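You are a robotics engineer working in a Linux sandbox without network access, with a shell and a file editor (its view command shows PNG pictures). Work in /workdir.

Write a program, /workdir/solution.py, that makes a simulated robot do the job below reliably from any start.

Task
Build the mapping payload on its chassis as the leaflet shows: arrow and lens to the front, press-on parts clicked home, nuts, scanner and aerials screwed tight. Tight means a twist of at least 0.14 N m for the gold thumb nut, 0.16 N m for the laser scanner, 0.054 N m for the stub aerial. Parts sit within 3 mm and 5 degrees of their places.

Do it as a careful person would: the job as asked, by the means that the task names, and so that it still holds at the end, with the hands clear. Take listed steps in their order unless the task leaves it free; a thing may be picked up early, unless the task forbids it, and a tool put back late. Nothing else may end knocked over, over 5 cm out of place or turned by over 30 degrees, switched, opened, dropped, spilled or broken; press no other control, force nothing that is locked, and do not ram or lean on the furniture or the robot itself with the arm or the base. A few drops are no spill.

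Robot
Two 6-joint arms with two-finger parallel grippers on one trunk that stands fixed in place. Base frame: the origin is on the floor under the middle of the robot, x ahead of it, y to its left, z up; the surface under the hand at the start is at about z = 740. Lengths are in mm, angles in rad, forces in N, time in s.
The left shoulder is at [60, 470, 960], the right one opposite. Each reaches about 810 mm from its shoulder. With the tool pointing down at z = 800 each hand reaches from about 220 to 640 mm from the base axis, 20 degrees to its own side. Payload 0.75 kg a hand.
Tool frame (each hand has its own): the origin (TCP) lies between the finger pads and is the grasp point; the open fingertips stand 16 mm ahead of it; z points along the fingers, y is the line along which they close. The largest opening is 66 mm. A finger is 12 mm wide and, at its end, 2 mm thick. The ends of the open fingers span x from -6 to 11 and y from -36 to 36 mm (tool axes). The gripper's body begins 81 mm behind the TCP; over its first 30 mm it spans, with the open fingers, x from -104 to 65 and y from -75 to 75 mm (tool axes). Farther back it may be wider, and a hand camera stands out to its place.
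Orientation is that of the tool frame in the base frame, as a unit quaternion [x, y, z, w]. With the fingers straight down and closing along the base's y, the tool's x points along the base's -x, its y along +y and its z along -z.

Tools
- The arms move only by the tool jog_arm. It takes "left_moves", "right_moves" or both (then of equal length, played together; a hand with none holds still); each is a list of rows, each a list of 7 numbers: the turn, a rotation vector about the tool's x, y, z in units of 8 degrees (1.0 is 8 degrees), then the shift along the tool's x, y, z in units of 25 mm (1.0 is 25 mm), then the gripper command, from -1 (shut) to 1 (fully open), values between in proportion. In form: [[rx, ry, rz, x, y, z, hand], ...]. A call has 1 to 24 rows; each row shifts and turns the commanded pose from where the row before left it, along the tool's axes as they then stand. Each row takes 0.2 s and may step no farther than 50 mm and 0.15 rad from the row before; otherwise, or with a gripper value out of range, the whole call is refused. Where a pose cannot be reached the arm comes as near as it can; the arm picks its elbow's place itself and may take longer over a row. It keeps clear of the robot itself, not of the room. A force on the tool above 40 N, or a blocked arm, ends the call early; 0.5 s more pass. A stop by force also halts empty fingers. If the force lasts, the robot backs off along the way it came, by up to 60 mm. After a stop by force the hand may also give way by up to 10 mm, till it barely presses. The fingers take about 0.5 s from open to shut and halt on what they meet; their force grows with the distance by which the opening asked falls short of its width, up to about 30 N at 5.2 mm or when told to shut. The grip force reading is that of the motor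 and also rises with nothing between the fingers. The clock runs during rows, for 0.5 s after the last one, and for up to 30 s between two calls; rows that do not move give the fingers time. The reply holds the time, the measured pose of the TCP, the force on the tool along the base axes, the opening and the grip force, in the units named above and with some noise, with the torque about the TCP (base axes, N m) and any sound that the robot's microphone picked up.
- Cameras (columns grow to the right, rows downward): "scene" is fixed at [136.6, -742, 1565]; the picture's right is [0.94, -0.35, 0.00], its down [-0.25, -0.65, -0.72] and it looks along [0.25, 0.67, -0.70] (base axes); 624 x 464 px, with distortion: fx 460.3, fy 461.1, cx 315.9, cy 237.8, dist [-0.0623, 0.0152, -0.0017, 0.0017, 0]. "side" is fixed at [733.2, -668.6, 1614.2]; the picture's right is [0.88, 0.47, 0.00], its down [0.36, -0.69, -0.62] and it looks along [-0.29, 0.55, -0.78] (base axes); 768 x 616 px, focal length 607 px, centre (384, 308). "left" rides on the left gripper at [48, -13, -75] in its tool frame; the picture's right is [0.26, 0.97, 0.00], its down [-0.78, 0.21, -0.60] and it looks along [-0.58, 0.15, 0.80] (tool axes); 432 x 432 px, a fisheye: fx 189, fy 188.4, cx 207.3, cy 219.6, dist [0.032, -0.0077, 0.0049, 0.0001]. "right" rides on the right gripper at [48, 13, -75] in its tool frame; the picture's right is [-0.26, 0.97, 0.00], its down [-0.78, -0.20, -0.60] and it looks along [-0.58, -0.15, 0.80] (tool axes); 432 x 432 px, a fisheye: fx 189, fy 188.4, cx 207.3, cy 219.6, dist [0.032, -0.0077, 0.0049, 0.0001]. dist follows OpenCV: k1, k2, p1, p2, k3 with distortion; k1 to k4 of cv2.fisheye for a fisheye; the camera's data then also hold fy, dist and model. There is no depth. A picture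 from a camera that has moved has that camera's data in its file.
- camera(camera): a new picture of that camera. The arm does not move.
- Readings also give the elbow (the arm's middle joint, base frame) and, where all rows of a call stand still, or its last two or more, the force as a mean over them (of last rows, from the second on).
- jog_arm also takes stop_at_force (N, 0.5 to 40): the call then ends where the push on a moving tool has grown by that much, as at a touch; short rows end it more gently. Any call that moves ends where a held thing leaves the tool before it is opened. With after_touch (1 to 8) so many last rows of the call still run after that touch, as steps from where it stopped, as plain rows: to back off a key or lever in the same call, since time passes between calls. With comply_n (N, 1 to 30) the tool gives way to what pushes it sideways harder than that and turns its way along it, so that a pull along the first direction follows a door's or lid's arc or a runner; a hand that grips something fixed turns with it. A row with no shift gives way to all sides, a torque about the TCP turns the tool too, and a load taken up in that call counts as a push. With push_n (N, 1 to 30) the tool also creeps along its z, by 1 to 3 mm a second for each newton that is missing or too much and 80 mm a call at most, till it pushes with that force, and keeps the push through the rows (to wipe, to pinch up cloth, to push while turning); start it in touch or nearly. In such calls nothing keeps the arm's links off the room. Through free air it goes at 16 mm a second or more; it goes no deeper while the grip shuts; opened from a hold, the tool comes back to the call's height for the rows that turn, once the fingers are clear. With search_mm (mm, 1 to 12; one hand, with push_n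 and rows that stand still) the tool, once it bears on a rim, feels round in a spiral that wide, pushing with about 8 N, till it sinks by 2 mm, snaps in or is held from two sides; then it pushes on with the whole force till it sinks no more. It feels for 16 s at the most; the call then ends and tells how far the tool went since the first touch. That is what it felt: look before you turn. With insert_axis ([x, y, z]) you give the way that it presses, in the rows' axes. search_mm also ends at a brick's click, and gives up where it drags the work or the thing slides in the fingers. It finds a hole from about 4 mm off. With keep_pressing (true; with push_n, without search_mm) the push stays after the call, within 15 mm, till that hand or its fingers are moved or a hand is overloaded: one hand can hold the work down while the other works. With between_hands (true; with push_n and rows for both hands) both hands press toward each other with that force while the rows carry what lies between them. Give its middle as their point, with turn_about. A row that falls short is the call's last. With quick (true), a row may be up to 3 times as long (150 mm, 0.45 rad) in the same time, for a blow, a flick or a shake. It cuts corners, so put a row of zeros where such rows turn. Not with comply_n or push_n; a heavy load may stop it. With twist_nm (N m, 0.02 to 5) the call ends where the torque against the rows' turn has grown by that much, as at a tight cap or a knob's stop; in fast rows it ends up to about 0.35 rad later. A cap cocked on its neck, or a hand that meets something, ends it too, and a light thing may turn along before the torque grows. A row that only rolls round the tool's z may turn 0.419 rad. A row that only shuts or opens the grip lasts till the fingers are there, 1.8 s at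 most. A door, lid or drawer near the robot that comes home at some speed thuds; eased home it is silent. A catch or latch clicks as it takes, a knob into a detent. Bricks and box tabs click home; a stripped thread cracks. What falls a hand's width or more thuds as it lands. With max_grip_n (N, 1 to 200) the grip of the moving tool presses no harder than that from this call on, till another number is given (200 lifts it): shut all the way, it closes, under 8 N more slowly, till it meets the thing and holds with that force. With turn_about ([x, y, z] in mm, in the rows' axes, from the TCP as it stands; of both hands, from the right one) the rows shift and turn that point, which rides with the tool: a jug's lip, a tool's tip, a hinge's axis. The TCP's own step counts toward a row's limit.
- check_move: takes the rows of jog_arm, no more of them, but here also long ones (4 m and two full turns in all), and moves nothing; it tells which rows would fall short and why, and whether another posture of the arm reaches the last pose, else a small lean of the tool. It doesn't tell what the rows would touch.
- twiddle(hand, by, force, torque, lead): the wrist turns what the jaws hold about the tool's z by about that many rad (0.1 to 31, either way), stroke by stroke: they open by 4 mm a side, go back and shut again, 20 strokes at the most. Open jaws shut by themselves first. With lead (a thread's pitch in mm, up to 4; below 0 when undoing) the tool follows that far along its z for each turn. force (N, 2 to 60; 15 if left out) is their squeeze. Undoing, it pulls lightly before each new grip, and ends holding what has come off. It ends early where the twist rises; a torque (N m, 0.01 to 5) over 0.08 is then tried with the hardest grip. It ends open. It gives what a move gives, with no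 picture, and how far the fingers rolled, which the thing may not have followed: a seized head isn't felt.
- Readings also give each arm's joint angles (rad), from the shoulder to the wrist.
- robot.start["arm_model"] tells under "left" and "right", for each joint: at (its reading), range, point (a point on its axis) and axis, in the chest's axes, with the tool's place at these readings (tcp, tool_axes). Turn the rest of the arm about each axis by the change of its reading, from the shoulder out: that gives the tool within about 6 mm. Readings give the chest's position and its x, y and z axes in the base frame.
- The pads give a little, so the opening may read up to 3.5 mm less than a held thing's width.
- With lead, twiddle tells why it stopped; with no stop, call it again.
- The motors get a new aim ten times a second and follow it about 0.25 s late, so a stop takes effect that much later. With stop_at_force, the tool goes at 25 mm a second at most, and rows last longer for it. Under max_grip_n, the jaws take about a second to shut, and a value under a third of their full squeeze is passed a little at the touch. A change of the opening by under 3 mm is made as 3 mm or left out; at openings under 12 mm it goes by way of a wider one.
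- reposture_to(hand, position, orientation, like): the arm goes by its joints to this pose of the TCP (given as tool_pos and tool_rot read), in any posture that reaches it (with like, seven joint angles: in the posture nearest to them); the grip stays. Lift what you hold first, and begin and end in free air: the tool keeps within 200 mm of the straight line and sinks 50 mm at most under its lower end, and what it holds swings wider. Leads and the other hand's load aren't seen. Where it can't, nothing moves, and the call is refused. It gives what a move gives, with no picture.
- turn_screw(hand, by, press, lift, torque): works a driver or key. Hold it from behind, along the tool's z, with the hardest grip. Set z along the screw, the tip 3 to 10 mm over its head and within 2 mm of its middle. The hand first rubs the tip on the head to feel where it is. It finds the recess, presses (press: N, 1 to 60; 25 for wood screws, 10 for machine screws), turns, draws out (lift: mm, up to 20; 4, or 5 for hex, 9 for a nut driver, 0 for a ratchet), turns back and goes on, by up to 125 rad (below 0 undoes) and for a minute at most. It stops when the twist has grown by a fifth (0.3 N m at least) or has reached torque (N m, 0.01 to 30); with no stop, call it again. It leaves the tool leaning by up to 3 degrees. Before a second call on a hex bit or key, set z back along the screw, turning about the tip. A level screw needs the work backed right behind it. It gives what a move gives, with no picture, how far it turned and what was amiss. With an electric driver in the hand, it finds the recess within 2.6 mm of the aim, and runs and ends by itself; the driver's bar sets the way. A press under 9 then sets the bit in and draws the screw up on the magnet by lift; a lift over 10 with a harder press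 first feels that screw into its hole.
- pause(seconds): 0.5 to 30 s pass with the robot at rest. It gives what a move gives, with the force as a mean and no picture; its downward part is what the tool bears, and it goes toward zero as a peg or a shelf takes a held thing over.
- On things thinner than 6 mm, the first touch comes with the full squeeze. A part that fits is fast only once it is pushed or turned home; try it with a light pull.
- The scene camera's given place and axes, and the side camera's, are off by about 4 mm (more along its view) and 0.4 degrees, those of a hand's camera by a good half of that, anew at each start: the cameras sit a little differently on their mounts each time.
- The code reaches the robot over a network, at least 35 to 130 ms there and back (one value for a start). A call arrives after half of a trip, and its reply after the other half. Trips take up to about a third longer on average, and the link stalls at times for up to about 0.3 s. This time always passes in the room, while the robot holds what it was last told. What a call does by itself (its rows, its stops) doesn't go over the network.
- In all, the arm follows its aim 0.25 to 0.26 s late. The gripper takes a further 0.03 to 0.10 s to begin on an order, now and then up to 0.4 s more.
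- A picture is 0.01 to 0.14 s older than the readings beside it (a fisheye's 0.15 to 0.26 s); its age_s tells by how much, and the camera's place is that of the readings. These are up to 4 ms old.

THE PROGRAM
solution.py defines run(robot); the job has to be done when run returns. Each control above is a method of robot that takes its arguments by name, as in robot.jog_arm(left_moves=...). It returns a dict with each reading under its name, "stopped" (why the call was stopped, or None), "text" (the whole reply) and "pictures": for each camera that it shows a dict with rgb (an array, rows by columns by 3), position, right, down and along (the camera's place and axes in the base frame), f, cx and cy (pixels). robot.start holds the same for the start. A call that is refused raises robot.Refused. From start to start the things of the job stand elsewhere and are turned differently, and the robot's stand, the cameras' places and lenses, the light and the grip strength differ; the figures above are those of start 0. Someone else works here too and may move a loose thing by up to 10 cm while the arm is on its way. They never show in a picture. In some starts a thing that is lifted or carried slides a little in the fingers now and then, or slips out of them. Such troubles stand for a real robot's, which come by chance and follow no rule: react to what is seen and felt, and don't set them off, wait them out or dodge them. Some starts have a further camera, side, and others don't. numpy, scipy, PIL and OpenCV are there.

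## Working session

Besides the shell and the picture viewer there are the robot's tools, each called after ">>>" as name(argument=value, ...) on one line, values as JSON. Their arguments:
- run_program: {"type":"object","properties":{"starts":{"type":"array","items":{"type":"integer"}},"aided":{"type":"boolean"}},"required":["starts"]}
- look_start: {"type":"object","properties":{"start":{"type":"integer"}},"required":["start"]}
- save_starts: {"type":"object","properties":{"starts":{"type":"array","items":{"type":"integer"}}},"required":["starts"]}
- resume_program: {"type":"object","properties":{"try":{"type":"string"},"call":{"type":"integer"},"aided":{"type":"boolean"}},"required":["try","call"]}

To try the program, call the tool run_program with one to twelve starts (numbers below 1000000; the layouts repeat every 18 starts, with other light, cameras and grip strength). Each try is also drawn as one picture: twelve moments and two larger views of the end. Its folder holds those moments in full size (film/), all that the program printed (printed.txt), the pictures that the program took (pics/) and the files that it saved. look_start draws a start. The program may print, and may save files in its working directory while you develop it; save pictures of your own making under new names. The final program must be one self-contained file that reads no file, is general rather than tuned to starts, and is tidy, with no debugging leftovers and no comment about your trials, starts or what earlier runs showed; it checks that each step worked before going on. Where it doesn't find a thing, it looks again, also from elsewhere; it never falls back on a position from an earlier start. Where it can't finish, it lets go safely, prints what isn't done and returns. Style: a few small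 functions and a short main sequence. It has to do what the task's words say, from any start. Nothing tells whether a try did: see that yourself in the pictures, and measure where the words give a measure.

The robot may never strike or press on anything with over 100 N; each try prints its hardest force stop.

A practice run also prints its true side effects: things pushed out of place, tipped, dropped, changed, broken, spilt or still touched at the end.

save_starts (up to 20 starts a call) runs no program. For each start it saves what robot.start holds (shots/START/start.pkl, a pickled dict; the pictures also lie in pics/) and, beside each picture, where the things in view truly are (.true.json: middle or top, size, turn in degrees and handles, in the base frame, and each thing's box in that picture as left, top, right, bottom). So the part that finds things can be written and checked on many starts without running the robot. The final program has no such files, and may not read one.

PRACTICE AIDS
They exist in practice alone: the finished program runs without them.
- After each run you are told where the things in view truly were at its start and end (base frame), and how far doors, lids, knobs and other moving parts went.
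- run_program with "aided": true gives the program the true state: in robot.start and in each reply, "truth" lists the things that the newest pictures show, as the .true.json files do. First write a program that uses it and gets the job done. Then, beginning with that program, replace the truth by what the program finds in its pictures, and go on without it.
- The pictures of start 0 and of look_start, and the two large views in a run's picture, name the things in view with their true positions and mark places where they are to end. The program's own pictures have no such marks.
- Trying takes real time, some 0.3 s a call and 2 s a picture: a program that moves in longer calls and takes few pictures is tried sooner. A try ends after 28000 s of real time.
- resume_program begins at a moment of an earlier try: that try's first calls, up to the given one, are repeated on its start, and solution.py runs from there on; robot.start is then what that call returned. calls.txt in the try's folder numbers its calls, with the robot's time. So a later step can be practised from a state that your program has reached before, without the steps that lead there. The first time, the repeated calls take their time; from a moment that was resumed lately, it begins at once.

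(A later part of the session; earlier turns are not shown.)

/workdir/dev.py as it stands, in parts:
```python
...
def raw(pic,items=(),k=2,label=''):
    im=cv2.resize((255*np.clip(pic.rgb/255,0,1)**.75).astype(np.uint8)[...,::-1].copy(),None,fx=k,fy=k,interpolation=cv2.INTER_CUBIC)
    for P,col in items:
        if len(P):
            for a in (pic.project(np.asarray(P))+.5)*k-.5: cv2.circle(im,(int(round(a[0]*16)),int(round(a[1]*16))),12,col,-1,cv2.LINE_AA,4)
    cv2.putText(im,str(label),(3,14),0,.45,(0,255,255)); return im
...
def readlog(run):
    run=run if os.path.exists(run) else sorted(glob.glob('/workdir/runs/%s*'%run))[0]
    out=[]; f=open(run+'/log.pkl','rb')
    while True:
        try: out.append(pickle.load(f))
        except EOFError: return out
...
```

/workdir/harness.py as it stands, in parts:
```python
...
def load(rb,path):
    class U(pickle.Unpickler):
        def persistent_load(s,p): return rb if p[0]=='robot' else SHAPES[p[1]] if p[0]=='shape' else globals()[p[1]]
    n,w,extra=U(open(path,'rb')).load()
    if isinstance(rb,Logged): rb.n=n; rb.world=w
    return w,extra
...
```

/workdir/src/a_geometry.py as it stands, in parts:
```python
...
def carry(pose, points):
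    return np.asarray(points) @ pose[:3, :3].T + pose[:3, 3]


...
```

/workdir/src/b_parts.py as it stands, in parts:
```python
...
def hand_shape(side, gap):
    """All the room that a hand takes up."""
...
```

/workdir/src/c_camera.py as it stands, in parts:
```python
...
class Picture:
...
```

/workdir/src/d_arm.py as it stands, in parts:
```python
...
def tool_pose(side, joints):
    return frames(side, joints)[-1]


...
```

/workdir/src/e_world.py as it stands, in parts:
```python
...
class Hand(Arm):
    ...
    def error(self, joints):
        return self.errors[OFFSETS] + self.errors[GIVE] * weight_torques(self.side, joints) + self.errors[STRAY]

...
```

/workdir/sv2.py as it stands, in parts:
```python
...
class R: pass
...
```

>>> run_program(starts=[18,19,21,22,24,25,30,32,33,35,41,46], aided=true)

```text
start 18: the program ran to its end; ended at 123 s after 64 calls; force stops 0; side effects: none; picture: runs/032_start18/film.png
truly, at the start (base frame, mm): sensor deck middle [596.0, 382.0, 779.0], turned 176.0 degrees; red heat sink middle [701.0, 282.0, 749.0], turned 84.0 degrees; orange motion sensor middle [409.0, 74.0, 750.0], turned 35.0 degrees; blue bridge middle [611.0, -342.0, 767.0], turned 112.0 degrees; blue damper middle [461.0, 256.0, 748.0], turned 61.0 degrees; blue damper middle [345.0, 76.0, 748.0], turned -128.0 degrees; blue damper middle [366.0, -8.0, 748.0], turned 154.0 degrees; blue damper middle [425.0, -153.0, 748.0], turned 68.0 degrees; computer board middle [295.0, 274.0, 748.0], turned -167.0 degrees; small fan middle [565.0, 511.0, 746.0], turned 76.0 degrees; white camera middle [646.0, -216.0, 751.0], turned -41.0 degrees; gold thumb nut middle [474.0, -240.0, 746.0], turned -82.0 degrees; gold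 thumb nut middle [393.0, -316.0, 746.0], turned -82.0 degrees; laser scanner middle [492.0, -461.0, 766.0], turned -62.0 degrees; red data drive middle [265.0, -179.0, 746.0], turned 53.0 degrees; stub aerial middle [522.0, -301.0, 787.0], turned -90.0 degrees
truly, at the end (base frame, mm): sensor deck middle [596.0, 382.0, 779.0], turned 176.0 degrees; red heat sink middle [701.0, 282.0, 749.0], turned 84.0 degrees; orange motion sensor middle [409.0, 74.0, 750.0], turned 35.0 degrees; blue bridge middle [611.0, -342.0, 767.0], turned 112.0 degrees; blue damper middle [461.0, 256.0, 748.0], turned 61.0 degrees; blue damper middle [345.0, 76.0, 748.0], turned -128.0 degrees; blue damper middle [366.0, -8.0, 748.0], turned 154.0 degrees; blue damper middle [425.0, -153.0, 748.0], turned 68.0 degrees; computer board middle [295.0, 274.0, 748.0], turned -167.0 degrees; small fan middle [565.0, 511.0, 746.0], turned 76.0 degrees; white camera middle [646.0, -216.0, 751.0], turned -41.0 degrees; gold thumb nut middle [474.0, -240.0, 746.0], turned -82.0 degrees; gold thumb nut middle [393.0, -316.0, 746.0], turned -82.0 degrees; laser scanner middle [492.0, -461.0, 766.0], turned -62.0 degrees; red data drive middle [265.0, -179.0, 746.0], turned 53.0 degrees; stub aerial middle [522.0, -301.0, 787.0], turned -90.0 degrees
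cpu 3

start 19: the program ran to its end; ended at 117 s after 64 calls; force stops 0; side effects: none; picture: runs/032_start19/film.png
truly, at the start (base frame, mm): sensor deck middle [564.0, 70.0, 779.0], turned -6.0 degrees; red heat sink middle [469.0, 446.0, 749.0], turned 113.0 degrees; orange motion sensor middle [430.0, 233.0, 750.0], turned 6.0 degrees; blue bridge middle [377.0, -148.0, 767.0], turned 67.0 degrees; blue damper middle [384.0, -50.0, 748.0], turned -142.0 degrees; blue damper middle [436.0, 357.0, 748.0], turned -174.0 degrees; blue damper middle [349.0, 279.0, 748.0], turned -82.0 degrees; blue damper middle [364.0, 103.0, 748.0], turned 94.0 degrees; computer board middle [685.0, 318.0, 748.0], turned 123.0 degrees; small fan middle [524.0, 155.0, 746.0], turned -169.0 degrees; white camera middle [673.0, -276.0, 751.0], turned 106.0 degrees; gold thumb nut middle [557.0, -257.0, 746.0], turned -92.0 degrees; gold thumb nut middle [338.0, -292.0, 746.0], turned -78.0 degrees; laser scanner middle [489.0, -527.0, 766.0], turned -106.0 degrees; red data drive middle [350.0, -382.0, 746.0], turned 132.0 degrees; stub aerial middle [522.0, -351.0, 787.0], turned -90.0 degrees
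truly, at the end (base frame, mm): sensor deck middle [564.0, 70.0, 779.0], turned -6.0 degrees; red heat sink middle [469.0, 446.0, 749.0], turned 113.0 degrees; orange motion sensor middle [430.0, 233.0, 750.0], turned 6.0 degrees; blue bridge middle [377.0, -148.0, 767.0], turned 67.0 degrees; blue damper middle [384.0, -50.0, 748.0], turned -142.0 degrees; blue damper middle [436.0, 357.0, 748.0], turned -174.0 degrees; blue damper middle [349.0, 279.0, 748.0], turned -82.0 degrees; blue damper middle [364.0, 103.0, 748.0], turned 94.0 degrees; computer board middle [685.0, 318.0, 748.0], turned 123.0 degrees; small fan middle [524.0, 155.0, 746.0], turned -169.0 degrees; white camera middle [673.0, -276.0, 751.0], turned 106.0 degrees; gold thumb nut middle [557.0, -257.0, 746.0], turned -92.0 degrees; gold thumb nut middle [338.0, -292.0, 746.0], turned -78.0 degrees; laser scanner middle [489.0, -527.0, 766.0], turned -106.0 degrees; red data drive middle [350.0, -382.0, 746.0], turned 132.0 degrees; stub aerial middle [522.0, -351.0, 787.0], turned -90.0 degrees
cpu 3

start 21: the program ran to its end; ended at 120 s after 64 calls; force stops 0; side effects: none; picture: runs/032_start21/film.png
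truly, at the start (base frame, mm): sensor deck middle [699.0, 217.0, 780.0], turned -103.0 degrees; red heat sink middle [425.0, 144.0, 749.0], turned 92.0 degrees; orange motion sensor middle [593.0, 242.0, 750.0], turned -127.0 degrees; blue bridge middle [639.0, -205.0, 767.0], turned 111.0 degrees; blue damper middle [387.0, 248.0, 748.0], turned 62.0 degrees; blue damper middle [373.0, 75.0, 748.0], turned -79.0 degrees; blue damper middle [349.0, 8.0, 748.0], turned 141.0 degrees; blue damper middle [449.0, -39.0, 748.0], turned 56.0 degrees; computer board middle [493.0, 253.0, 748.0], turned -99.0 degrees; small fan middle [440.0, 472.0, 746.0], turned 31.0 degrees; white camera middle [412.0, -290.0, 751.0], turned 78.0 degrees; gold thumb nut middle [483.0, -237.0, 746.0], turned -118.0 degrees; gold thumb nut middle [462.0, -388.0, 746.0], turned -91.0 degrees; laser scanner middle [558.0, -437.0, 766.0], turned -92.0 degrees; red data drive middle [394.0, -181.0, 746.0], turned 173.0 degrees; stub aerial middle [572.0, -301.0, 787.0], turned -90.0 degrees
truly, at the end (base frame, mm): sensor deck middle [699.0, 217.0, 780.0], turned -103.0 degrees; red heat sink middle [425.0, 144.0, 749.0], turned 92.0 degrees; orange motion sensor middle [593.0, 242.0, 750.0], turned -127.0 degrees; blue bridge middle [639.0, -205.0, 767.0], turned 111.0 degrees; blue damper middle [387.0, 248.0, 748.0], turned 62.0 degrees; blue damper middle [373.0, 75.0, 748.0], turned -79.0 degrees; blue damper middle [349.0, 8.0, 748.0], turned 141.0 degrees; blue damper middle [449.0, -39.0, 748.0], turned 56.0 degrees; computer board middle [493.0, 253.0, 748.0], turned -99.0 degrees; small fan middle [440.0, 472.0, 746.0], turned 31.0 degrees; white camera middle [412.0, -290.0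, 751.0], turned 78.0 degrees; gold thumb nut middle [483.0, -237.0, 746.0], turned -118.0 degrees; gold thumb nut middle [462.0, -388.0, 746.0], turned -91.0 degrees; laser scanner middle [558.0, -437.0, 766.0], turned -92.0 degrees; red data drive middle [394.0, -181.0, 746.0], turned 173.0 degrees; stub aerial middle [572.0, -301.0, 787.0], turned -90.0 degrees
cpu 3

start 22: the program ran to its end; ended at 121 s after 65 calls; force stops 0; side effects: none; picture: runs/032_start22/film.png
truly, at the start (base frame, mm): sensor deck middle [600.0, 414.0, 780.0], turned 104.0 degrees; red heat sink middle [299.0, 47.0, 749.0], turned -67.0 degrees; orange motion sensor middle [433.0, 177.0, 750.0], turned 42.0 degrees; blue bridge middle [605.0, -198.0, 767.0], turned 15.0 degrees; blue damper middle [248.0, 115.0, 748.0], turned 93.0 degrees; blue damper middle [383.0, 193.0, 748.0], turned -128.0 degrees; blue damper middle [474.0, 163.0, 748.0], turned -79.0 degrees; blue damper middle [353.0, -22.0, 748.0], turned 70.0 degrees; computer board middle [421.0, 278.0, 748.0], turned 91.0 degrees; small fan middle [432.0, 361.0, 746.0], turned 145.0 degrees; white camera middle [292.0, -371.0, 751.0], turned 159.0 degrees; gold thumb nut middle [573.0, -291.0, 746.0], turned -115.0 degrees; gold thumb nut middle [437.0, -343.0, 746.0], turned -126.0 degrees; laser scanner middle [556.0, -424.0, 766.0], turned -93.0 degrees; red data drive middle [474.0, -166.0, 746.0], turned 43.0 degrees; stub aerial middle [522.0, -301.0, 787.0], turned -90.0 degrees
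truly, at the end (base frame, mm): sensor deck middle [600.0, 414.0, 780.0], turned 104.0 degrees; red heat sink middle [299.0, 47.0, 749.0], turned -67.0 degrees; orange motion sensor middle [433.0, 177.0, 750.0], turned 42.0 degrees; blue bridge middle [605.0, -198.0, 767.0], turned 15.0 degrees; blue damper middle [248.0, 115.0, 748.0], turned 93.0 degrees; blue damper middle [383.0, 193.0, 748.0], turned -128.0 degrees; blue damper middle [474.0, 163.0, 748.0], turned -79.0 degrees; blue damper middle [353.0, -22.0, 748.0], turned 70.0 degrees; computer board middle [421.0, 278.0, 748.0], turned 91.0 degrees; small fan middle [432.0, 361.0, 746.0], turned 145.0 degrees; white camera middle [292.0, -371.0, 751.0], turned 159.0 degrees; gold thumb nut middle [573.0, -291.0, 746.0], turned -115.0 degrees; gold thumb nut middle [437.0, -343.0, 746.0], turned -126.0 degrees; laser scanner middle [556.0, -424.0, 766.0], turned -93.0 degrees; red data drive middle [474.0, -166.0, 746.0], turned 43.0 degrees; stub aerial middle [522.0, -301.0, 787.0], turned -90.0 degrees
cpu 3

start 24: the program ran to its end; ended at 118 s after 64 calls; force stops 0; side effects: none; picture: runs/032_start24/film.png
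truly, at the start (base frame, mm): sensor deck middle [616.0, 322.0, 771.0], turned 89.0 degrees; red heat sink middle [342.0, 262.0, 749.0], turned 42.0 degrees; orange motion sensor middle [434.0, 271.0, 750.0], turned 25.0 degrees; blue bridge middle [615.0, -339.0, 767.0], turned 81.0 degrees; blue damper middle [307.0, 113.0, 748.0], turned 92.0 degrees; blue damper middle [428.0, 405.0, 748.0], turned 98.0 degrees; blue damper middle [565.0, 83.0, 748.0], turned 10.0 degrees; blue damper middle [609.0, 41.0, 748.0], turned -172.0 degrees; computer board middle [308.0, -38.0, 748.0], turned 18.0 degrees; small fan middle [228.0, 120.0, 746.0], turned -96.0 degrees; white camera middle [513.0, -322.0, 751.0], turned -97.0 degrees; gold thumb nut middle [421.0, -224.0, 746.0], turned 168.0 degrees; gold thumb nut middle [324.0, -261.0, 746.0], turned -121.0 degrees; laser scanner middle [317.0, -329.0, 766.0], turned -58.0 degrees; red data drive middle [238.0, -431.0, 746.0], turned -52.0 degrees; stub aerial middle [472.0, -301.0, 787.0], turned -90.0 degrees
truly, at the end (base frame, mm): sensor deck middle [616.0, 322.0, 771.0], turned 89.0 degrees; red heat sink middle [342.0, 262.0, 749.0], turned 42.0 degrees; orange motion sensor middle [434.0, 271.0, 750.0], turned 25.0 degrees; blue bridge middle [615.0, -339.0, 767.0], turned 81.0 degrees; blue damper middle [307.0, 113.0, 748.0], turned 92.0 degrees; blue damper middle [428.0, 405.0, 748.0], turned 98.0 degrees; blue damper middle [565.0, 83.0, 748.0], turned 10.0 degrees; blue damper middle [609.0, 41.0, 748.0], turned -172.0 degrees; computer board middle [308.0, -38.0, 748.0], turned 18.0 degrees; small fan middle [228.0, 120.0, 746.0], turned -96.0 degrees; white camera middle [513.0, -322.0, 751.0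], turned -97.0 degrees; gold thumb nut middle [421.0, -224.0, 746.0], turned 168.0 degrees; gold thumb nut middle [324.0, -261.0, 746.0], turned -121.0 degrees; laser scanner middle [317.0, -329.0, 766.0], turned -58.0 degrees; red data drive middle [238.0, -431.0, 746.0], turned -52.0 degrees; stub aerial middle [472.0, -301.0, 787.0], turned -90.0 degrees
cpu 3

start 25: the program ran to its end; ended at 127 s after 65 calls; force stops 0; side effects: none; picture: runs/032_start25/film.png
truly, at the start (base frame, mm): sensor deck middle [599.0, 397.0, 779.0], turned 92.0 degrees; red heat sink middle [595.0, 152.0, 749.0], turned 77.0 degrees; orange motion sensor middle [415.0, 222.0, 750.0], turned -8.0 degrees; blue bridge middle [583.0, -105.0, 767.0], turned -150.0 degrees; blue damper middle [305.0, 509.0, 748.0], turned -104.0 degrees; blue damper middle [397.0, 508.0, 748.0], turned -32.0 degrees; blue damper middle [511.0, 536.0, 748.0], turned -68.0 degrees; blue damper middle [574.0, 222.0, 748.0], turned -179.0 degrees; computer board middle [334.0, 294.0, 748.0], turned -140.0 degrees; small fan middle [472.0, 262.0, 746.0], turned -124.0 degrees; white camera middle [685.0, -231.0, 751.0], turned -100.0 degrees; gold thumb nut middle [443.0, -147.0, 746.0], turned -96.0 degrees; gold thumb nut middle [353.0, -288.0, 746.0], turned -122.0 degrees; laser scanner middle [446.0, -405.0, 766.0], turned -61.0 degrees; red data drive middle [315.0, -18.0, 746.0], turned 169.0 degrees; stub aerial middle [472.0, -251.0, 787.0], turned -90.0 degrees
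truly, at the end (base frame, mm): sensor deck middle [599.0, 397.0, 779.0], turned 92.0 degrees; red heat sink middle [595.0, 152.0, 749.0], turned 77.0 degrees; orange motion sensor middle [415.0, 222.0, 750.0], turned -8.0 degrees; blue bridge middle [583.0, -105.0, 767.0], turned -150.0 degrees; blue damper middle [305.0, 509.0, 748.0], turned -104.0 degrees; blue damper middle [397.0, 508.0, 748.0], turned -32.0 degrees; blue damper middle [511.0, 536.0, 748.0], turned -68.0 degrees; blue damper middle [574.0, 222.0, 748.0], turned -179.0 degrees; computer board middle [334.0, 294.0, 748.0], turned -140.0 degrees; small fan middle [472.0, 262.0, 746.0], turned -124.0 degrees; white camera middle [685.0, -231.0, 751.0], turned -100.0 degrees; gold thumb nut middle [443.0, -147.0, 746.0], turned -96.0 degrees; gold thumb nut middle [353.0, -288.0, 746.0], turned -122.0 degrees; laser scanner middle [446.0, -405.0, 766.0], turned -61.0 degrees; red data drive middle [315.0, -18.0, 746.0], turned 169.0 degrees; stub aerial middle [472.0, -251.0, 787.0], turned -90.0 degrees
cpu 3

start 30: the program ran to its end; ended at 118 s after 64 calls; force stops 0; side effects: none; picture: runs/032_start30/film.png
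truly, at the start (base frame, mm): sensor deck middle [626.0, 202.0, 783.0], turned 64.0 degrees; red heat sink middle [279.0, 225.0, 749.0], turned 36.0 degrees; orange motion sensor middle [485.0, 280.0, 750.0], turned 94.0 degrees; blue bridge middle [624.0, -293.0, 767.0], turned 17.0 degrees; blue damper middle [377.0, 120.0, 748.0], turned 7.0 degrees; blue damper middle [396.0, 29.0, 748.0], turned 29.0 degrees; blue damper middle [445.0, 424.0, 748.0], turned -117.0 degrees; blue damper middle [422.0, 207.0, 748.0], turned -93.0 degrees; computer board middle [385.0, -100.0, 748.0], turned 3.0 degrees; small fan middle [318.0, 452.0, 746.0], turned -38.0 degrees; white camera middle [620.0, -20.0, 751.0], turned -116.0 degrees; gold thumb nut middle [429.0, -223.0, 746.0], turned -94.0 degrees; gold thumb nut middle [398.0, -362.0, 746.0], turned -122.0 degrees; laser scanner middle [502.0, -434.0, 766.0], turned -72.0 degrees; red data drive middle [293.0, -157.0, 746.0], turned -11.0 degrees; stub aerial middle [522.0, -301.0, 787.0], turned -90.0 degrees
truly, at the end (base frame, mm): sensor deck middle [626.0, 202.0, 783.0], turned 64.0 degrees; red heat sink middle [279.0, 225.0, 749.0], turned 36.0 degrees; orange motion sensor middle [485.0, 280.0, 750.0], turned 94.0 degrees; blue bridge middle [624.0, -293.0, 767.0], turned 17.0 degrees; blue damper middle [377.0, 120.0, 748.0], turned 7.0 degrees; blue damper middle [396.0, 29.0, 748.0], turned 29.0 degrees; blue damper middle [445.0, 424.0, 748.0], turned -117.0 degrees; blue damper middle [422.0, 207.0, 748.0], turned -93.0 degrees; computer board middle [385.0, -100.0, 748.0], turned 3.0 degrees; small fan middle [318.0, 452.0, 746.0], turned -38.0 degrees; white camera middle [620.0, -20.0,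 751.0], turned -116.0 degrees; gold thumb nut middle [429.0, -223.0, 746.0], turned -94.0 degrees; gold thumb nut middle [398.0, -362.0, 746.0], turned -122.0 degrees; laser scanner middle [502.0, -434.0, 766.0], turned -72.0 degrees; red data drive middle [293.0, -157.0, 746.0], turned -11.0 degrees; stub aerial middle [522.0, -301.0, 787.0], turned -90.0 degrees
cpu 3

start 32: the program ran to its end; ended at 117 s after 64 calls; force stops 0; side effects: none; picture: runs/032_start32/film.png
truly, at the start (base frame, mm): sensor deck middle [673.0, 316.0, 780.0], turned -32.0 degrees; red heat sink middle [316.0, 362.0, 749.0], turned -98.0 degrees; orange motion sensor middle [526.0, 204.0, 750.0], turned 75.0 degrees; blue bridge middle [623.0, -327.0, 767.0], turned 66.0 degrees; blue damper middle [561.0, 162.0, 748.0], turned -164.0 degrees; blue damper middle [655.0, 94.0, 748.0], turned 123.0 degrees; blue damper middle [509.0, 277.0, 748.0], turned -53.0 degrees; blue damper middle [389.0, 51.0, 748.0], turned 58.0 degrees; computer board middle [312.0, 239.0, 748.0], turned -165.0 degrees; small fan middle [324.0, 54.0, 746.0], turned -18.0 degrees; white camera middle [349.0, -14.0, 751.0], turned -127.0 degrees; gold thumb nut middle [369.0, -181.0, 746.0], turned -78.0 degrees; gold thumb nut middle [464.0, -406.0, 746.0], turned -92.0 degrees; laser scanner middle [396.0, -419.0, 766.0], turned -100.0 degrees; red data drive middle [395.0, -288.0, 746.0], turned 102.0 degrees; stub aerial middle [522.0, -301.0, 787.0], turned -90.0 degrees
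truly, at the end (base frame, mm): sensor deck middle [673.0, 316.0, 780.0], turned -32.0 degrees; red heat sink middle [316.0, 362.0, 749.0], turned -98.0 degrees; orange motion sensor middle [526.0, 204.0, 750.0], turned 75.0 degrees; blue bridge middle [623.0, -327.0, 767.0], turned 66.0 degrees; blue damper middle [561.0, 162.0, 748.0], turned -164.0 degrees; blue damper middle [655.0, 94.0, 748.0], turned 123.0 degrees; blue damper middle [509.0, 277.0, 748.0], turned -53.0 degrees; blue damper middle [389.0, 51.0, 748.0], turned 58.0 degrees; computer board middle [312.0, 239.0, 748.0], turned -165.0 degrees; small fan middle [324.0, 54.0, 746.0], turned -18.0 degrees; white camera middle [349.0, -14.0, 751.0], turned -127.0 degrees; gold thumb nut middle [369.0, -181.0, 746.0], turned -78.0 degrees; gold thumb nut middle [464.0, -406.0, 746.0], turned -92.0 degrees; laser scanner middle [396.0, -419.0, 766.0], turned -100.0 degrees; red data drive middle [395.0, -288.0, 746.0], turned 102.0 degrees; stub aerial middle [522.0, -301.0, 787.0], turned -90.0 degrees
cpu 3

start 33: the program ran to its end; ended at 121 s after 64 calls; force stops 0; side effects: none; picture: runs/032_start33/film.png
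truly, at the start (base frame, mm): sensor deck middle [602.0, 95.0, 771.0], turned 80.0 degrees; red heat sink middle [570.0, 364.0, 749.0], turned -95.0 degrees; orange motion sensor middle [388.0, 282.0, 750.0], turned 8.0 degrees; blue bridge middle [457.0, -257.0, 767.0], turned -116.0 degrees; blue damper middle [397.0, 199.0, 748.0], turned 132.0 degrees; blue damper middle [327.0, 19.0, 748.0], turned 173.0 degrees; blue damper middle [608.0, 255.0, 748.0], turned 147.0 degrees; blue damper middle [471.0, 404.0, 748.0], turned 108.0 degrees; computer board middle [272.0, 420.0, 748.0], turned 168.0 degrees; small fan middle [216.0, 297.0, 746.0], turned -149.0 degrees; white camera middle [495.0, -467.0, 751.0], turned -89.0 degrees; gold thumb nut middle [273.0, -314.0, 746.0], turned -18.0 degrees; gold thumb nut middle [399.0, -364.0, 746.0], turned -92.0 degrees; laser scanner middle [298.0, -415.0, 766.0], turned -124.0 degrees; red data drive middle [355.0, -246.0, 746.0], turned 56.0 degrees; stub aerial middle [472.0, -351.0, 787.0], turned -90.0 degrees
truly, at the end (base frame, mm): sensor deck middle [602.0, 95.0, 771.0], turned 80.0 degrees; red heat sink middle [570.0, 364.0, 749.0], turned -95.0 degrees; orange motion sensor middle [388.0, 282.0, 750.0], turned 8.0 degrees; blue bridge middle [457.0, -257.0, 767.0], turned -116.0 degrees; blue damper middle [397.0, 199.0, 748.0], turned 132.0 degrees; blue damper middle [327.0, 19.0, 748.0], turned 173.0 degrees; blue damper middle [608.0, 255.0, 748.0], turned 147.0 degrees; blue damper middle [471.0, 404.0, 748.0], turned 108.0 degrees; computer board middle [272.0, 420.0, 748.0], turned 168.0 degrees; small fan middle [216.0, 297.0, 746.0], turned -149.0 degrees; white camera middle [495.0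, -467.0, 751.0], turned -89.0 degrees; gold thumb nut middle [273.0, -314.0, 746.0], turned -18.0 degrees; gold thumb nut middle [399.0, -364.0, 746.0], turned -92.0 degrees; laser scanner middle [298.0, -415.0, 766.0], turned -124.0 degrees; red data drive middle [355.0, -246.0, 746.0], turned 56.0 degrees; stub aerial middle [472.0, -351.0, 787.0], turned -90.0 degrees
cpu 3

start 35: the program ran to its end; ended at 117 s after 63 calls; force stops 0; side effects: none; picture: runs/032_start35/film.png
truly, at the start (base frame, mm): sensor deck middle [659.0, 197.0, 783.0], turned 93.0 degrees; red heat sink middle [455.0, 186.0, 749.0], turned 11.0 degrees; orange motion sensor middle [552.0, 118.0, 750.0], turned 12.0 degrees; blue bridge middle [632.0, -198.0, 767.0], turned -175.0 degrees; blue damper middle [550.0, 316.0, 748.0], turned -168.0 degrees; blue damper middle [349.0, 130.0, 748.0], turned -61.0 degrees; blue damper middle [387.0, 256.0, 748.0], turned 95.0 degrees; blue damper middle [424.0, 47.0, 748.0], turned 16.0 degrees; computer board middle [550.0, 189.0, 748.0], turned -61.0 degrees; small fan middle [519.0, 368.0, 746.0], turned 110.0 degrees; white camera middle [432.0, -508.0, 751.0], turned -140.0 degrees; gold thumb nut middle [395.0, -285.0, 746.0], turned -109.0 degrees; gold thumb nut middle [503.0, -292.0, 746.0], turned 99.0 degrees; laser scanner middle [413.0, -378.0, 766.0], turned -93.0 degrees; red data drive middle [669.0, -417.0, 746.0], turned -164.0 degrees; stub aerial middle [572.0, -351.0, 787.0], turned -90.0 degrees
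truly, at the end (base frame, mm): sensor deck middle [659.0, 197.0, 783.0], turned 93.0 degrees; red heat sink middle [455.0, 186.0, 749.0], turned 11.0 degrees; orange motion sensor middle [552.0, 118.0, 750.0], turned 12.0 degrees; blue bridge middle [632.0, -198.0, 767.0], turned -175.0 degrees; blue damper middle [550.0, 316.0, 748.0], turned -168.0 degrees; blue damper middle [349.0, 130.0, 748.0], turned -61.0 degrees; blue damper middle [387.0, 256.0, 748.0], turned 95.0 degrees; blue damper middle [424.0, 47.0, 748.0], turned 16.0 degrees; computer board middle [550.0, 189.0, 748.0], turned -61.0 degrees; small fan middle [519.0, 368.0, 746.0], turned 110.0 degrees; white camera middle [432.0, -508.0, 751.0], turned -140.0 degrees; gold thumb nut middle [395.0, -285.0, 746.0], turned -109.0 degrees; gold thumb nut middle [503.0, -292.0, 746.0], turned 99.0 degrees; laser scanner middle [413.0, -378.0, 766.0], turned -93.0 degrees; red data drive middle [669.0, -417.0, 746.0], turned -164.0 degrees; stub aerial middle [572.0, -351.0, 787.0], turned -90.0 degrees
cpu 3

start 41: the program ran to its end; ended at 120 s after 64 calls; force stops 0; side effects: none; picture: runs/032_start41/film.png
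truly, at the start (base frame, mm): sensor deck middle [631.0, 209.0, 774.0], turned -177.0 degrees; red heat sink middle [307.0, 165.0, 749.0], turned -165.0 degrees; orange motion sensor middle [383.0, 324.0, 750.0], turned -22.0 degrees; blue bridge middle [580.0, -388.0, 767.0], turned 177.0 degrees; blue damper middle [563.0, 376.0, 748.0], turned -157.0 degrees; blue damper middle [479.0, 286.0, 748.0], turned 4.0 degrees; blue damper middle [353.0, 283.0, 748.0], turned 11.0 degrees; blue damper middle [286.0, -111.0, 748.0], turned -52.0 degrees; computer board middle [304.0, 4.0, 748.0], turned -106.0 degrees; small fan middle [591.0, 463.0, 746.0], turned 144.0 degrees; white camera middle [547.0, -208.0, 751.0], turned 30.0 degrees; gold thumb nut middle [431.0, -270.0, 746.0], turned -97.0 degrees; gold thumb nut middle [337.0, -372.0, 746.0], turned -96.0 degrees; laser scanner middle [496.0, -502.0, 766.0], turned -126.0 degrees; red data drive middle [373.0, -248.0, 746.0], turned 0.0 degrees; stub aerial middle [472.0, -351.0, 787.0], turned -90.0 degrees
truly, at the end (base frame, mm): sensor deck middle [631.0, 209.0, 774.0], turned -177.0 degrees; red heat sink middle [307.0, 165.0, 749.0], turned -165.0 degrees; orange motion sensor middle [383.0, 324.0, 750.0], turned -22.0 degrees; blue bridge middle [580.0, -388.0, 767.0], turned 177.0 degrees; blue damper middle [563.0, 376.0, 748.0], turned -157.0 degrees; blue damper middle [479.0, 286.0, 748.0], turned 4.0 degrees; blue damper middle [353.0, 283.0, 748.0], turned 11.0 degrees; blue damper middle [286.0, -111.0, 748.0], turned -52.0 degrees; computer board middle [304.0, 4.0, 748.0], turned -106.0 degrees; small fan middle [591.0, 463.0, 746.0], turned 144.0 degrees; white camera middle [547.0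, -208.0, 751.0], turned 30.0 degrees; gold thumb nut middle [431.0, -270.0, 746.0], turned -97.0 degrees; gold thumb nut middle [337.0, -372.0, 746.0], turned -96.0 degrees; laser scanner middle [496.0, -502.0, 766.0], turned -126.0 degrees; red data drive middle [373.0, -248.0, 746.0], turned 0.0 degrees; stub aerial middle [472.0, -351.0, 787.0], turned -90.0 degrees
cpu 3

start 46: the program ran to its end; ended at 116 s after 64 calls; force stops 0; side effects: none; picture: runs/032_start46/film.png
truly, at the start (base frame, mm): sensor deck middle [645.0, 381.0, 782.0], turned 93.0 degrees; red heat sink middle [344.0, 228.0, 749.0], turned 108.0 degrees; orange motion sensor middle [491.0, 402.0, 750.0], turned -146.0 degrees; blue bridge middle [683.0, -156.0, 767.0], turned -59.0 degrees; blue damper middle [551.0, 333.0, 748.0], turned 153.0 degrees; blue damper middle [551.0, 471.0, 748.0], turned 80.0 degrees; blue damper middle [333.0, 453.0, 748.0], turned 86.0 degrees; blue damper middle [470.0, 172.0, 748.0], turned 168.0 degrees; computer board middle [407.0, -51.0, 748.0], turned 79.0 degrees; small fan middle [666.0, 98.0, 746.0], turned 88.0 degrees; white camera middle [431.0, -265.0, 751.0], turned -32.0 degrees; gold thumb nut middle [507.0, -311.0, 746.0], turned -62.0 degrees; gold thumb nut middle [399.0, -316.0, 746.0], turned -65.0 degrees; laser scanner middle [387.0, -442.0, 766.0], turned -121.0 degrees; red data drive middle [456.0, -197.0, 746.0], turned 62.0 degrees; stub aerial middle [572.0, -301.0, 787.0], turned -90.0 degrees
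truly, at the end (base frame, mm): sensor deck middle [645.0, 381.0, 782.0], turned 93.0 degrees; red heat sink middle [344.0, 228.0, 749.0], turned 108.0 degrees; orange motion sensor middle [491.0, 402.0, 750.0], turned -146.0 degrees; blue bridge middle [683.0, -156.0, 767.0], turned -59.0 degrees; blue damper middle [551.0, 333.0, 748.0], turned 153.0 degrees; blue damper middle [551.0, 471.0, 748.0], turned 80.0 degrees; blue damper middle [333.0, 453.0, 748.0], turned 86.0 degrees; blue damper middle [470.0, 172.0, 748.0], turned 168.0 degrees; computer board middle [407.0, -51.0, 748.0], turned 79.0 degrees; small fan middle [666.0, 98.0, 746.0], turned 88.0 degrees; white camera middle [431.0, -265.0, 751.0], turned -32.0 degrees; gold thumb nut middle [507.0, -311.0, 746.0], turned -62.0 degrees; gold thumb nut middle [399.0, -316.0, 746.0], turned -65.0 degrees; laser scanner middle [387.0, -442.0, 766.0], turned -121.0 degrees; red data drive middle [456.0, -197.0, 746.0], turned 62.0 degrees; stub aerial middle [572.0, -301.0, 787.0], turned -90.0 degrees
cpu 3
```

```bash
cd /workdir; cat > q2.py <<'EOF'
from sv2 import *
for run in sys.argv[1:]:
  log=readlog(run)
  for side in('left','right'):
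    g=[];f=[]
    for r in log:
        if r['what']=='camera' and side in r['reply']['pictures']:
            d=r['reply']['pictures'][side]; p=Picture(d); raw=np.asarray(d['rgb']); g.append(p.rgb[...,1].mean()/raw[...,1].mean()); f.append([raw[375:385,190:240].mean(),raw[20:-20,20:-20].mean()])
    g=np.array(g); f=np.array(f); print(run,side,len(g),'gain',np.percentile(g,[0,5,25,50,75,95,100]),'body',np.percentile(f[:,0],[5,50,95]),'mean',np.percentile(f[:,1],[5,50,95]))
EOF
python3 q2.py 029_start4 029_start5 029_start16
```

```text
029_start4 left 179 gain [0.8  0.9  0.95 1.01 1.1  1.45 1.68] body [100.75 162.4  203.3 ] mean [ 74.81 100.03 123.45]
029_start4 right 213 gain [0.82 0.86 0.94 0.99 1.09 1.31 1.81] body [ 86.25 148.47 190.85] mean [ 81.68 100.71 118.73]
029_start5 left 92 gain [1.07 1.13 1.2  1.28 1.42 1.8  1.96] body [111.98 192.79 218.52] mean [ 74.6   93.38 108.08]
029_start5 right 123 gain [1.07 1.14 1.37 1.77 1.95 2.07 2.24] body [ 88.26 183.37 214.1 ] mean [ 57.47  77.1  109.61]
029_start16 left 141 gain [0.96 1.05 1.13 1.19 1.28 1.54 1.89] body [103.96 143.06 174.63] mean [ 66.8   83.37 100.  ]
029_start16 right 304 gain [0.83 0.88 0.94 0.98 1.03 1.29 1.93] body [ 78.48 138.2  187.06] mean [ 70.5   90.81 109.73]
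```

```bash
cd /workdir; python3 - <<'EOF'
import cv2,numpy as np
ims=[cv2.resize(cv2.imread(f'shots/{s}/pics/000_side.png'),(440,353),interpolation=cv2.INTER_AREA) for s in (11,7,10,3,1,12)]
cv2.imwrite('v/m.png',np.vstack([np.hstack(ims[:3]),np.hstack(ims[3:])]))
EOF
grep -n "\*\*" runs/029_start11/notes.txt | grep -v snap | cut -c1-200 | head
```

```text
45:114 212s ** None stopped in row 4 (left hand): the force on the tool passed its limit at 40 N (the readings are from after the stop); the commanded pose is now the mea
58:156 253s ** None stopped in row 4 (left hand): the force on the tool passed its limit at 40 N (the readings are from after the stop); the commanded pose is now the mea
59:157 255s ** None stopped in row 4 (left hand): the force on the tool passed its limit at 40 N (the readings are from after the stop); the commanded pose is now the mea
170:406 604s ** None stopped in row 10 (left hand): the force on the tool passed its limit at 45 N (the readings are from after the stop); the commanded pose is now the me
172:411 611s ** None stopped in row 9 (left hand): the force on the tool passed its limit at 40 N (the readings are from after the stop); the commanded pose is now the mea
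174:414 615s ** None stopped in row 4 (left hand): the force on the tool passed its limit at 40 N (the readings are from after the stop); the commanded pose is now the mea
176:419 622s ** None stopped in row 9 (left hand): the force on the tool passed its limit at 40 N (the readings are from after the stop); the commanded pose is now the mea
178:422 626s ** None stopped in row 4 (left hand): the force on the tool passed its limit at 40 N (the readings are from after the stop); the commanded pose is now the mea
180:427 633s ** None stopped in row 10 (left hand): the force on the tool passed its limit at 40 N (the readings are from after the stop); the commanded pose is now the me
182:432 641s ** None stopped in row 9 (left hand): the force on the tool passed its limit at 40 N (the readings are from after the stop); the commanded pose is now the mea
```

View /workdir/v/m.png

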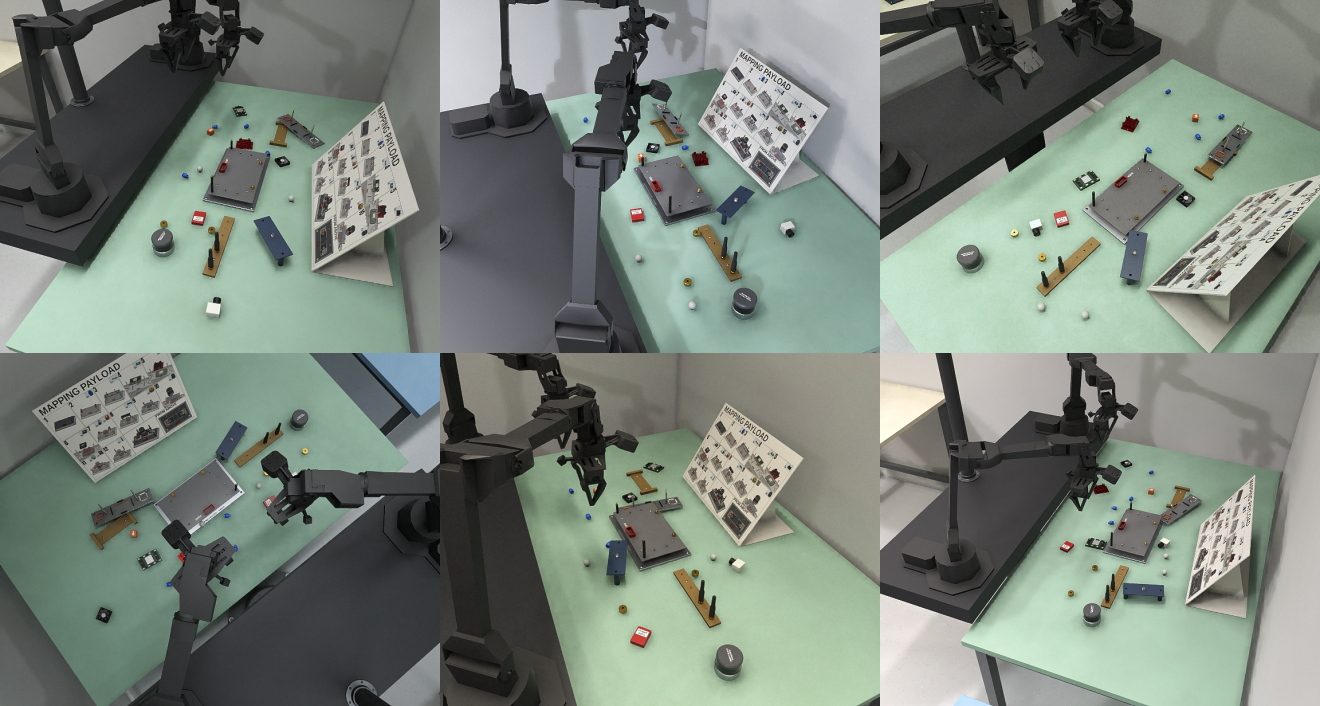

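```bash
cd /workdir; cat > q2.py <<'EOF'
from sv2 import *
log=readlog('029_start11'); w,_=load(R(),'runs/029_start11/ck_step4.pkl'); h=w.hands[0]; sg=h.signs; mx=0
for r in log:
    if r['what']=='jog_arm' and 'left_moves' in r['args']:
        j=np.delete(r['reply']['left_joint angles'],2)*sg; T=tool_pose('left',j+h.error(j)); P=carry(T,hand_shape('left',66).points); k=P[:,1].argmax()
        if r['reply']['stopped'] and 400<r['n']<435: print(r['n'],T[:3,3],P[k],r['reply']['left_force'],r['reply']['left_elbow'])
        elif r['n']<400 and P[k,1]>mx: mx=P[k,1]; print('free',r['n'],P[k])
EOF
python3 q2.py
```

```text
free 4 [ 393.32  139.19 1069.02]
free 12 [ 470.34  145.59 1057.12]
free 20 [ 485.73  331.71 1052.96]
free 22 [ 446.39  551.42 1033.71]
free 24 [ 368.91  560.84 1047.83]
free 394 [ 217.87  568.18 1001.27]
free 396 [ 234.69  622.65 1011.89]
406 [262.94 573.44 925.27] [245.11 651.43 998.94] [-1.3, -7.2, 3.0] [-6.0, 429.7, 1256.0]
411 [260.35 578.36 923.46] [ 240.37  652.36 1000.62] [1.5, 0.7, 0.3] [-5.9, 433.0, 1256.1]
414 [263.2  575.47 949.69] [ 245.85  652.09 1024.9 ] [-0.8, -5.6, 1.5] [-17.0, 424.0, 1251.8]
419 [261.91 578.36 924.73] [ 241.48  652.46 1001.66] [1.9, -0.9, -0.3] [-4.8, 432.9, 1256.1]
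422 [264.13 575.61 949.16] [ 245.8   652.02 1024.35] [-0.8, -4.8, 1.3] [-16.0, 424.8, 1252.9]
427 [261.44 574.66 924.33] [243.22 651.5  999.11] [-2.6, -3.4, 0.3] [-6.1, 431.0, 1256.0]
432 [261.11 578.81 924.1 ] [ 240.14  652.66 1001.13] [-0.4, -1.5, -1.2] [-6.2, 433.0, 1256.2]
```

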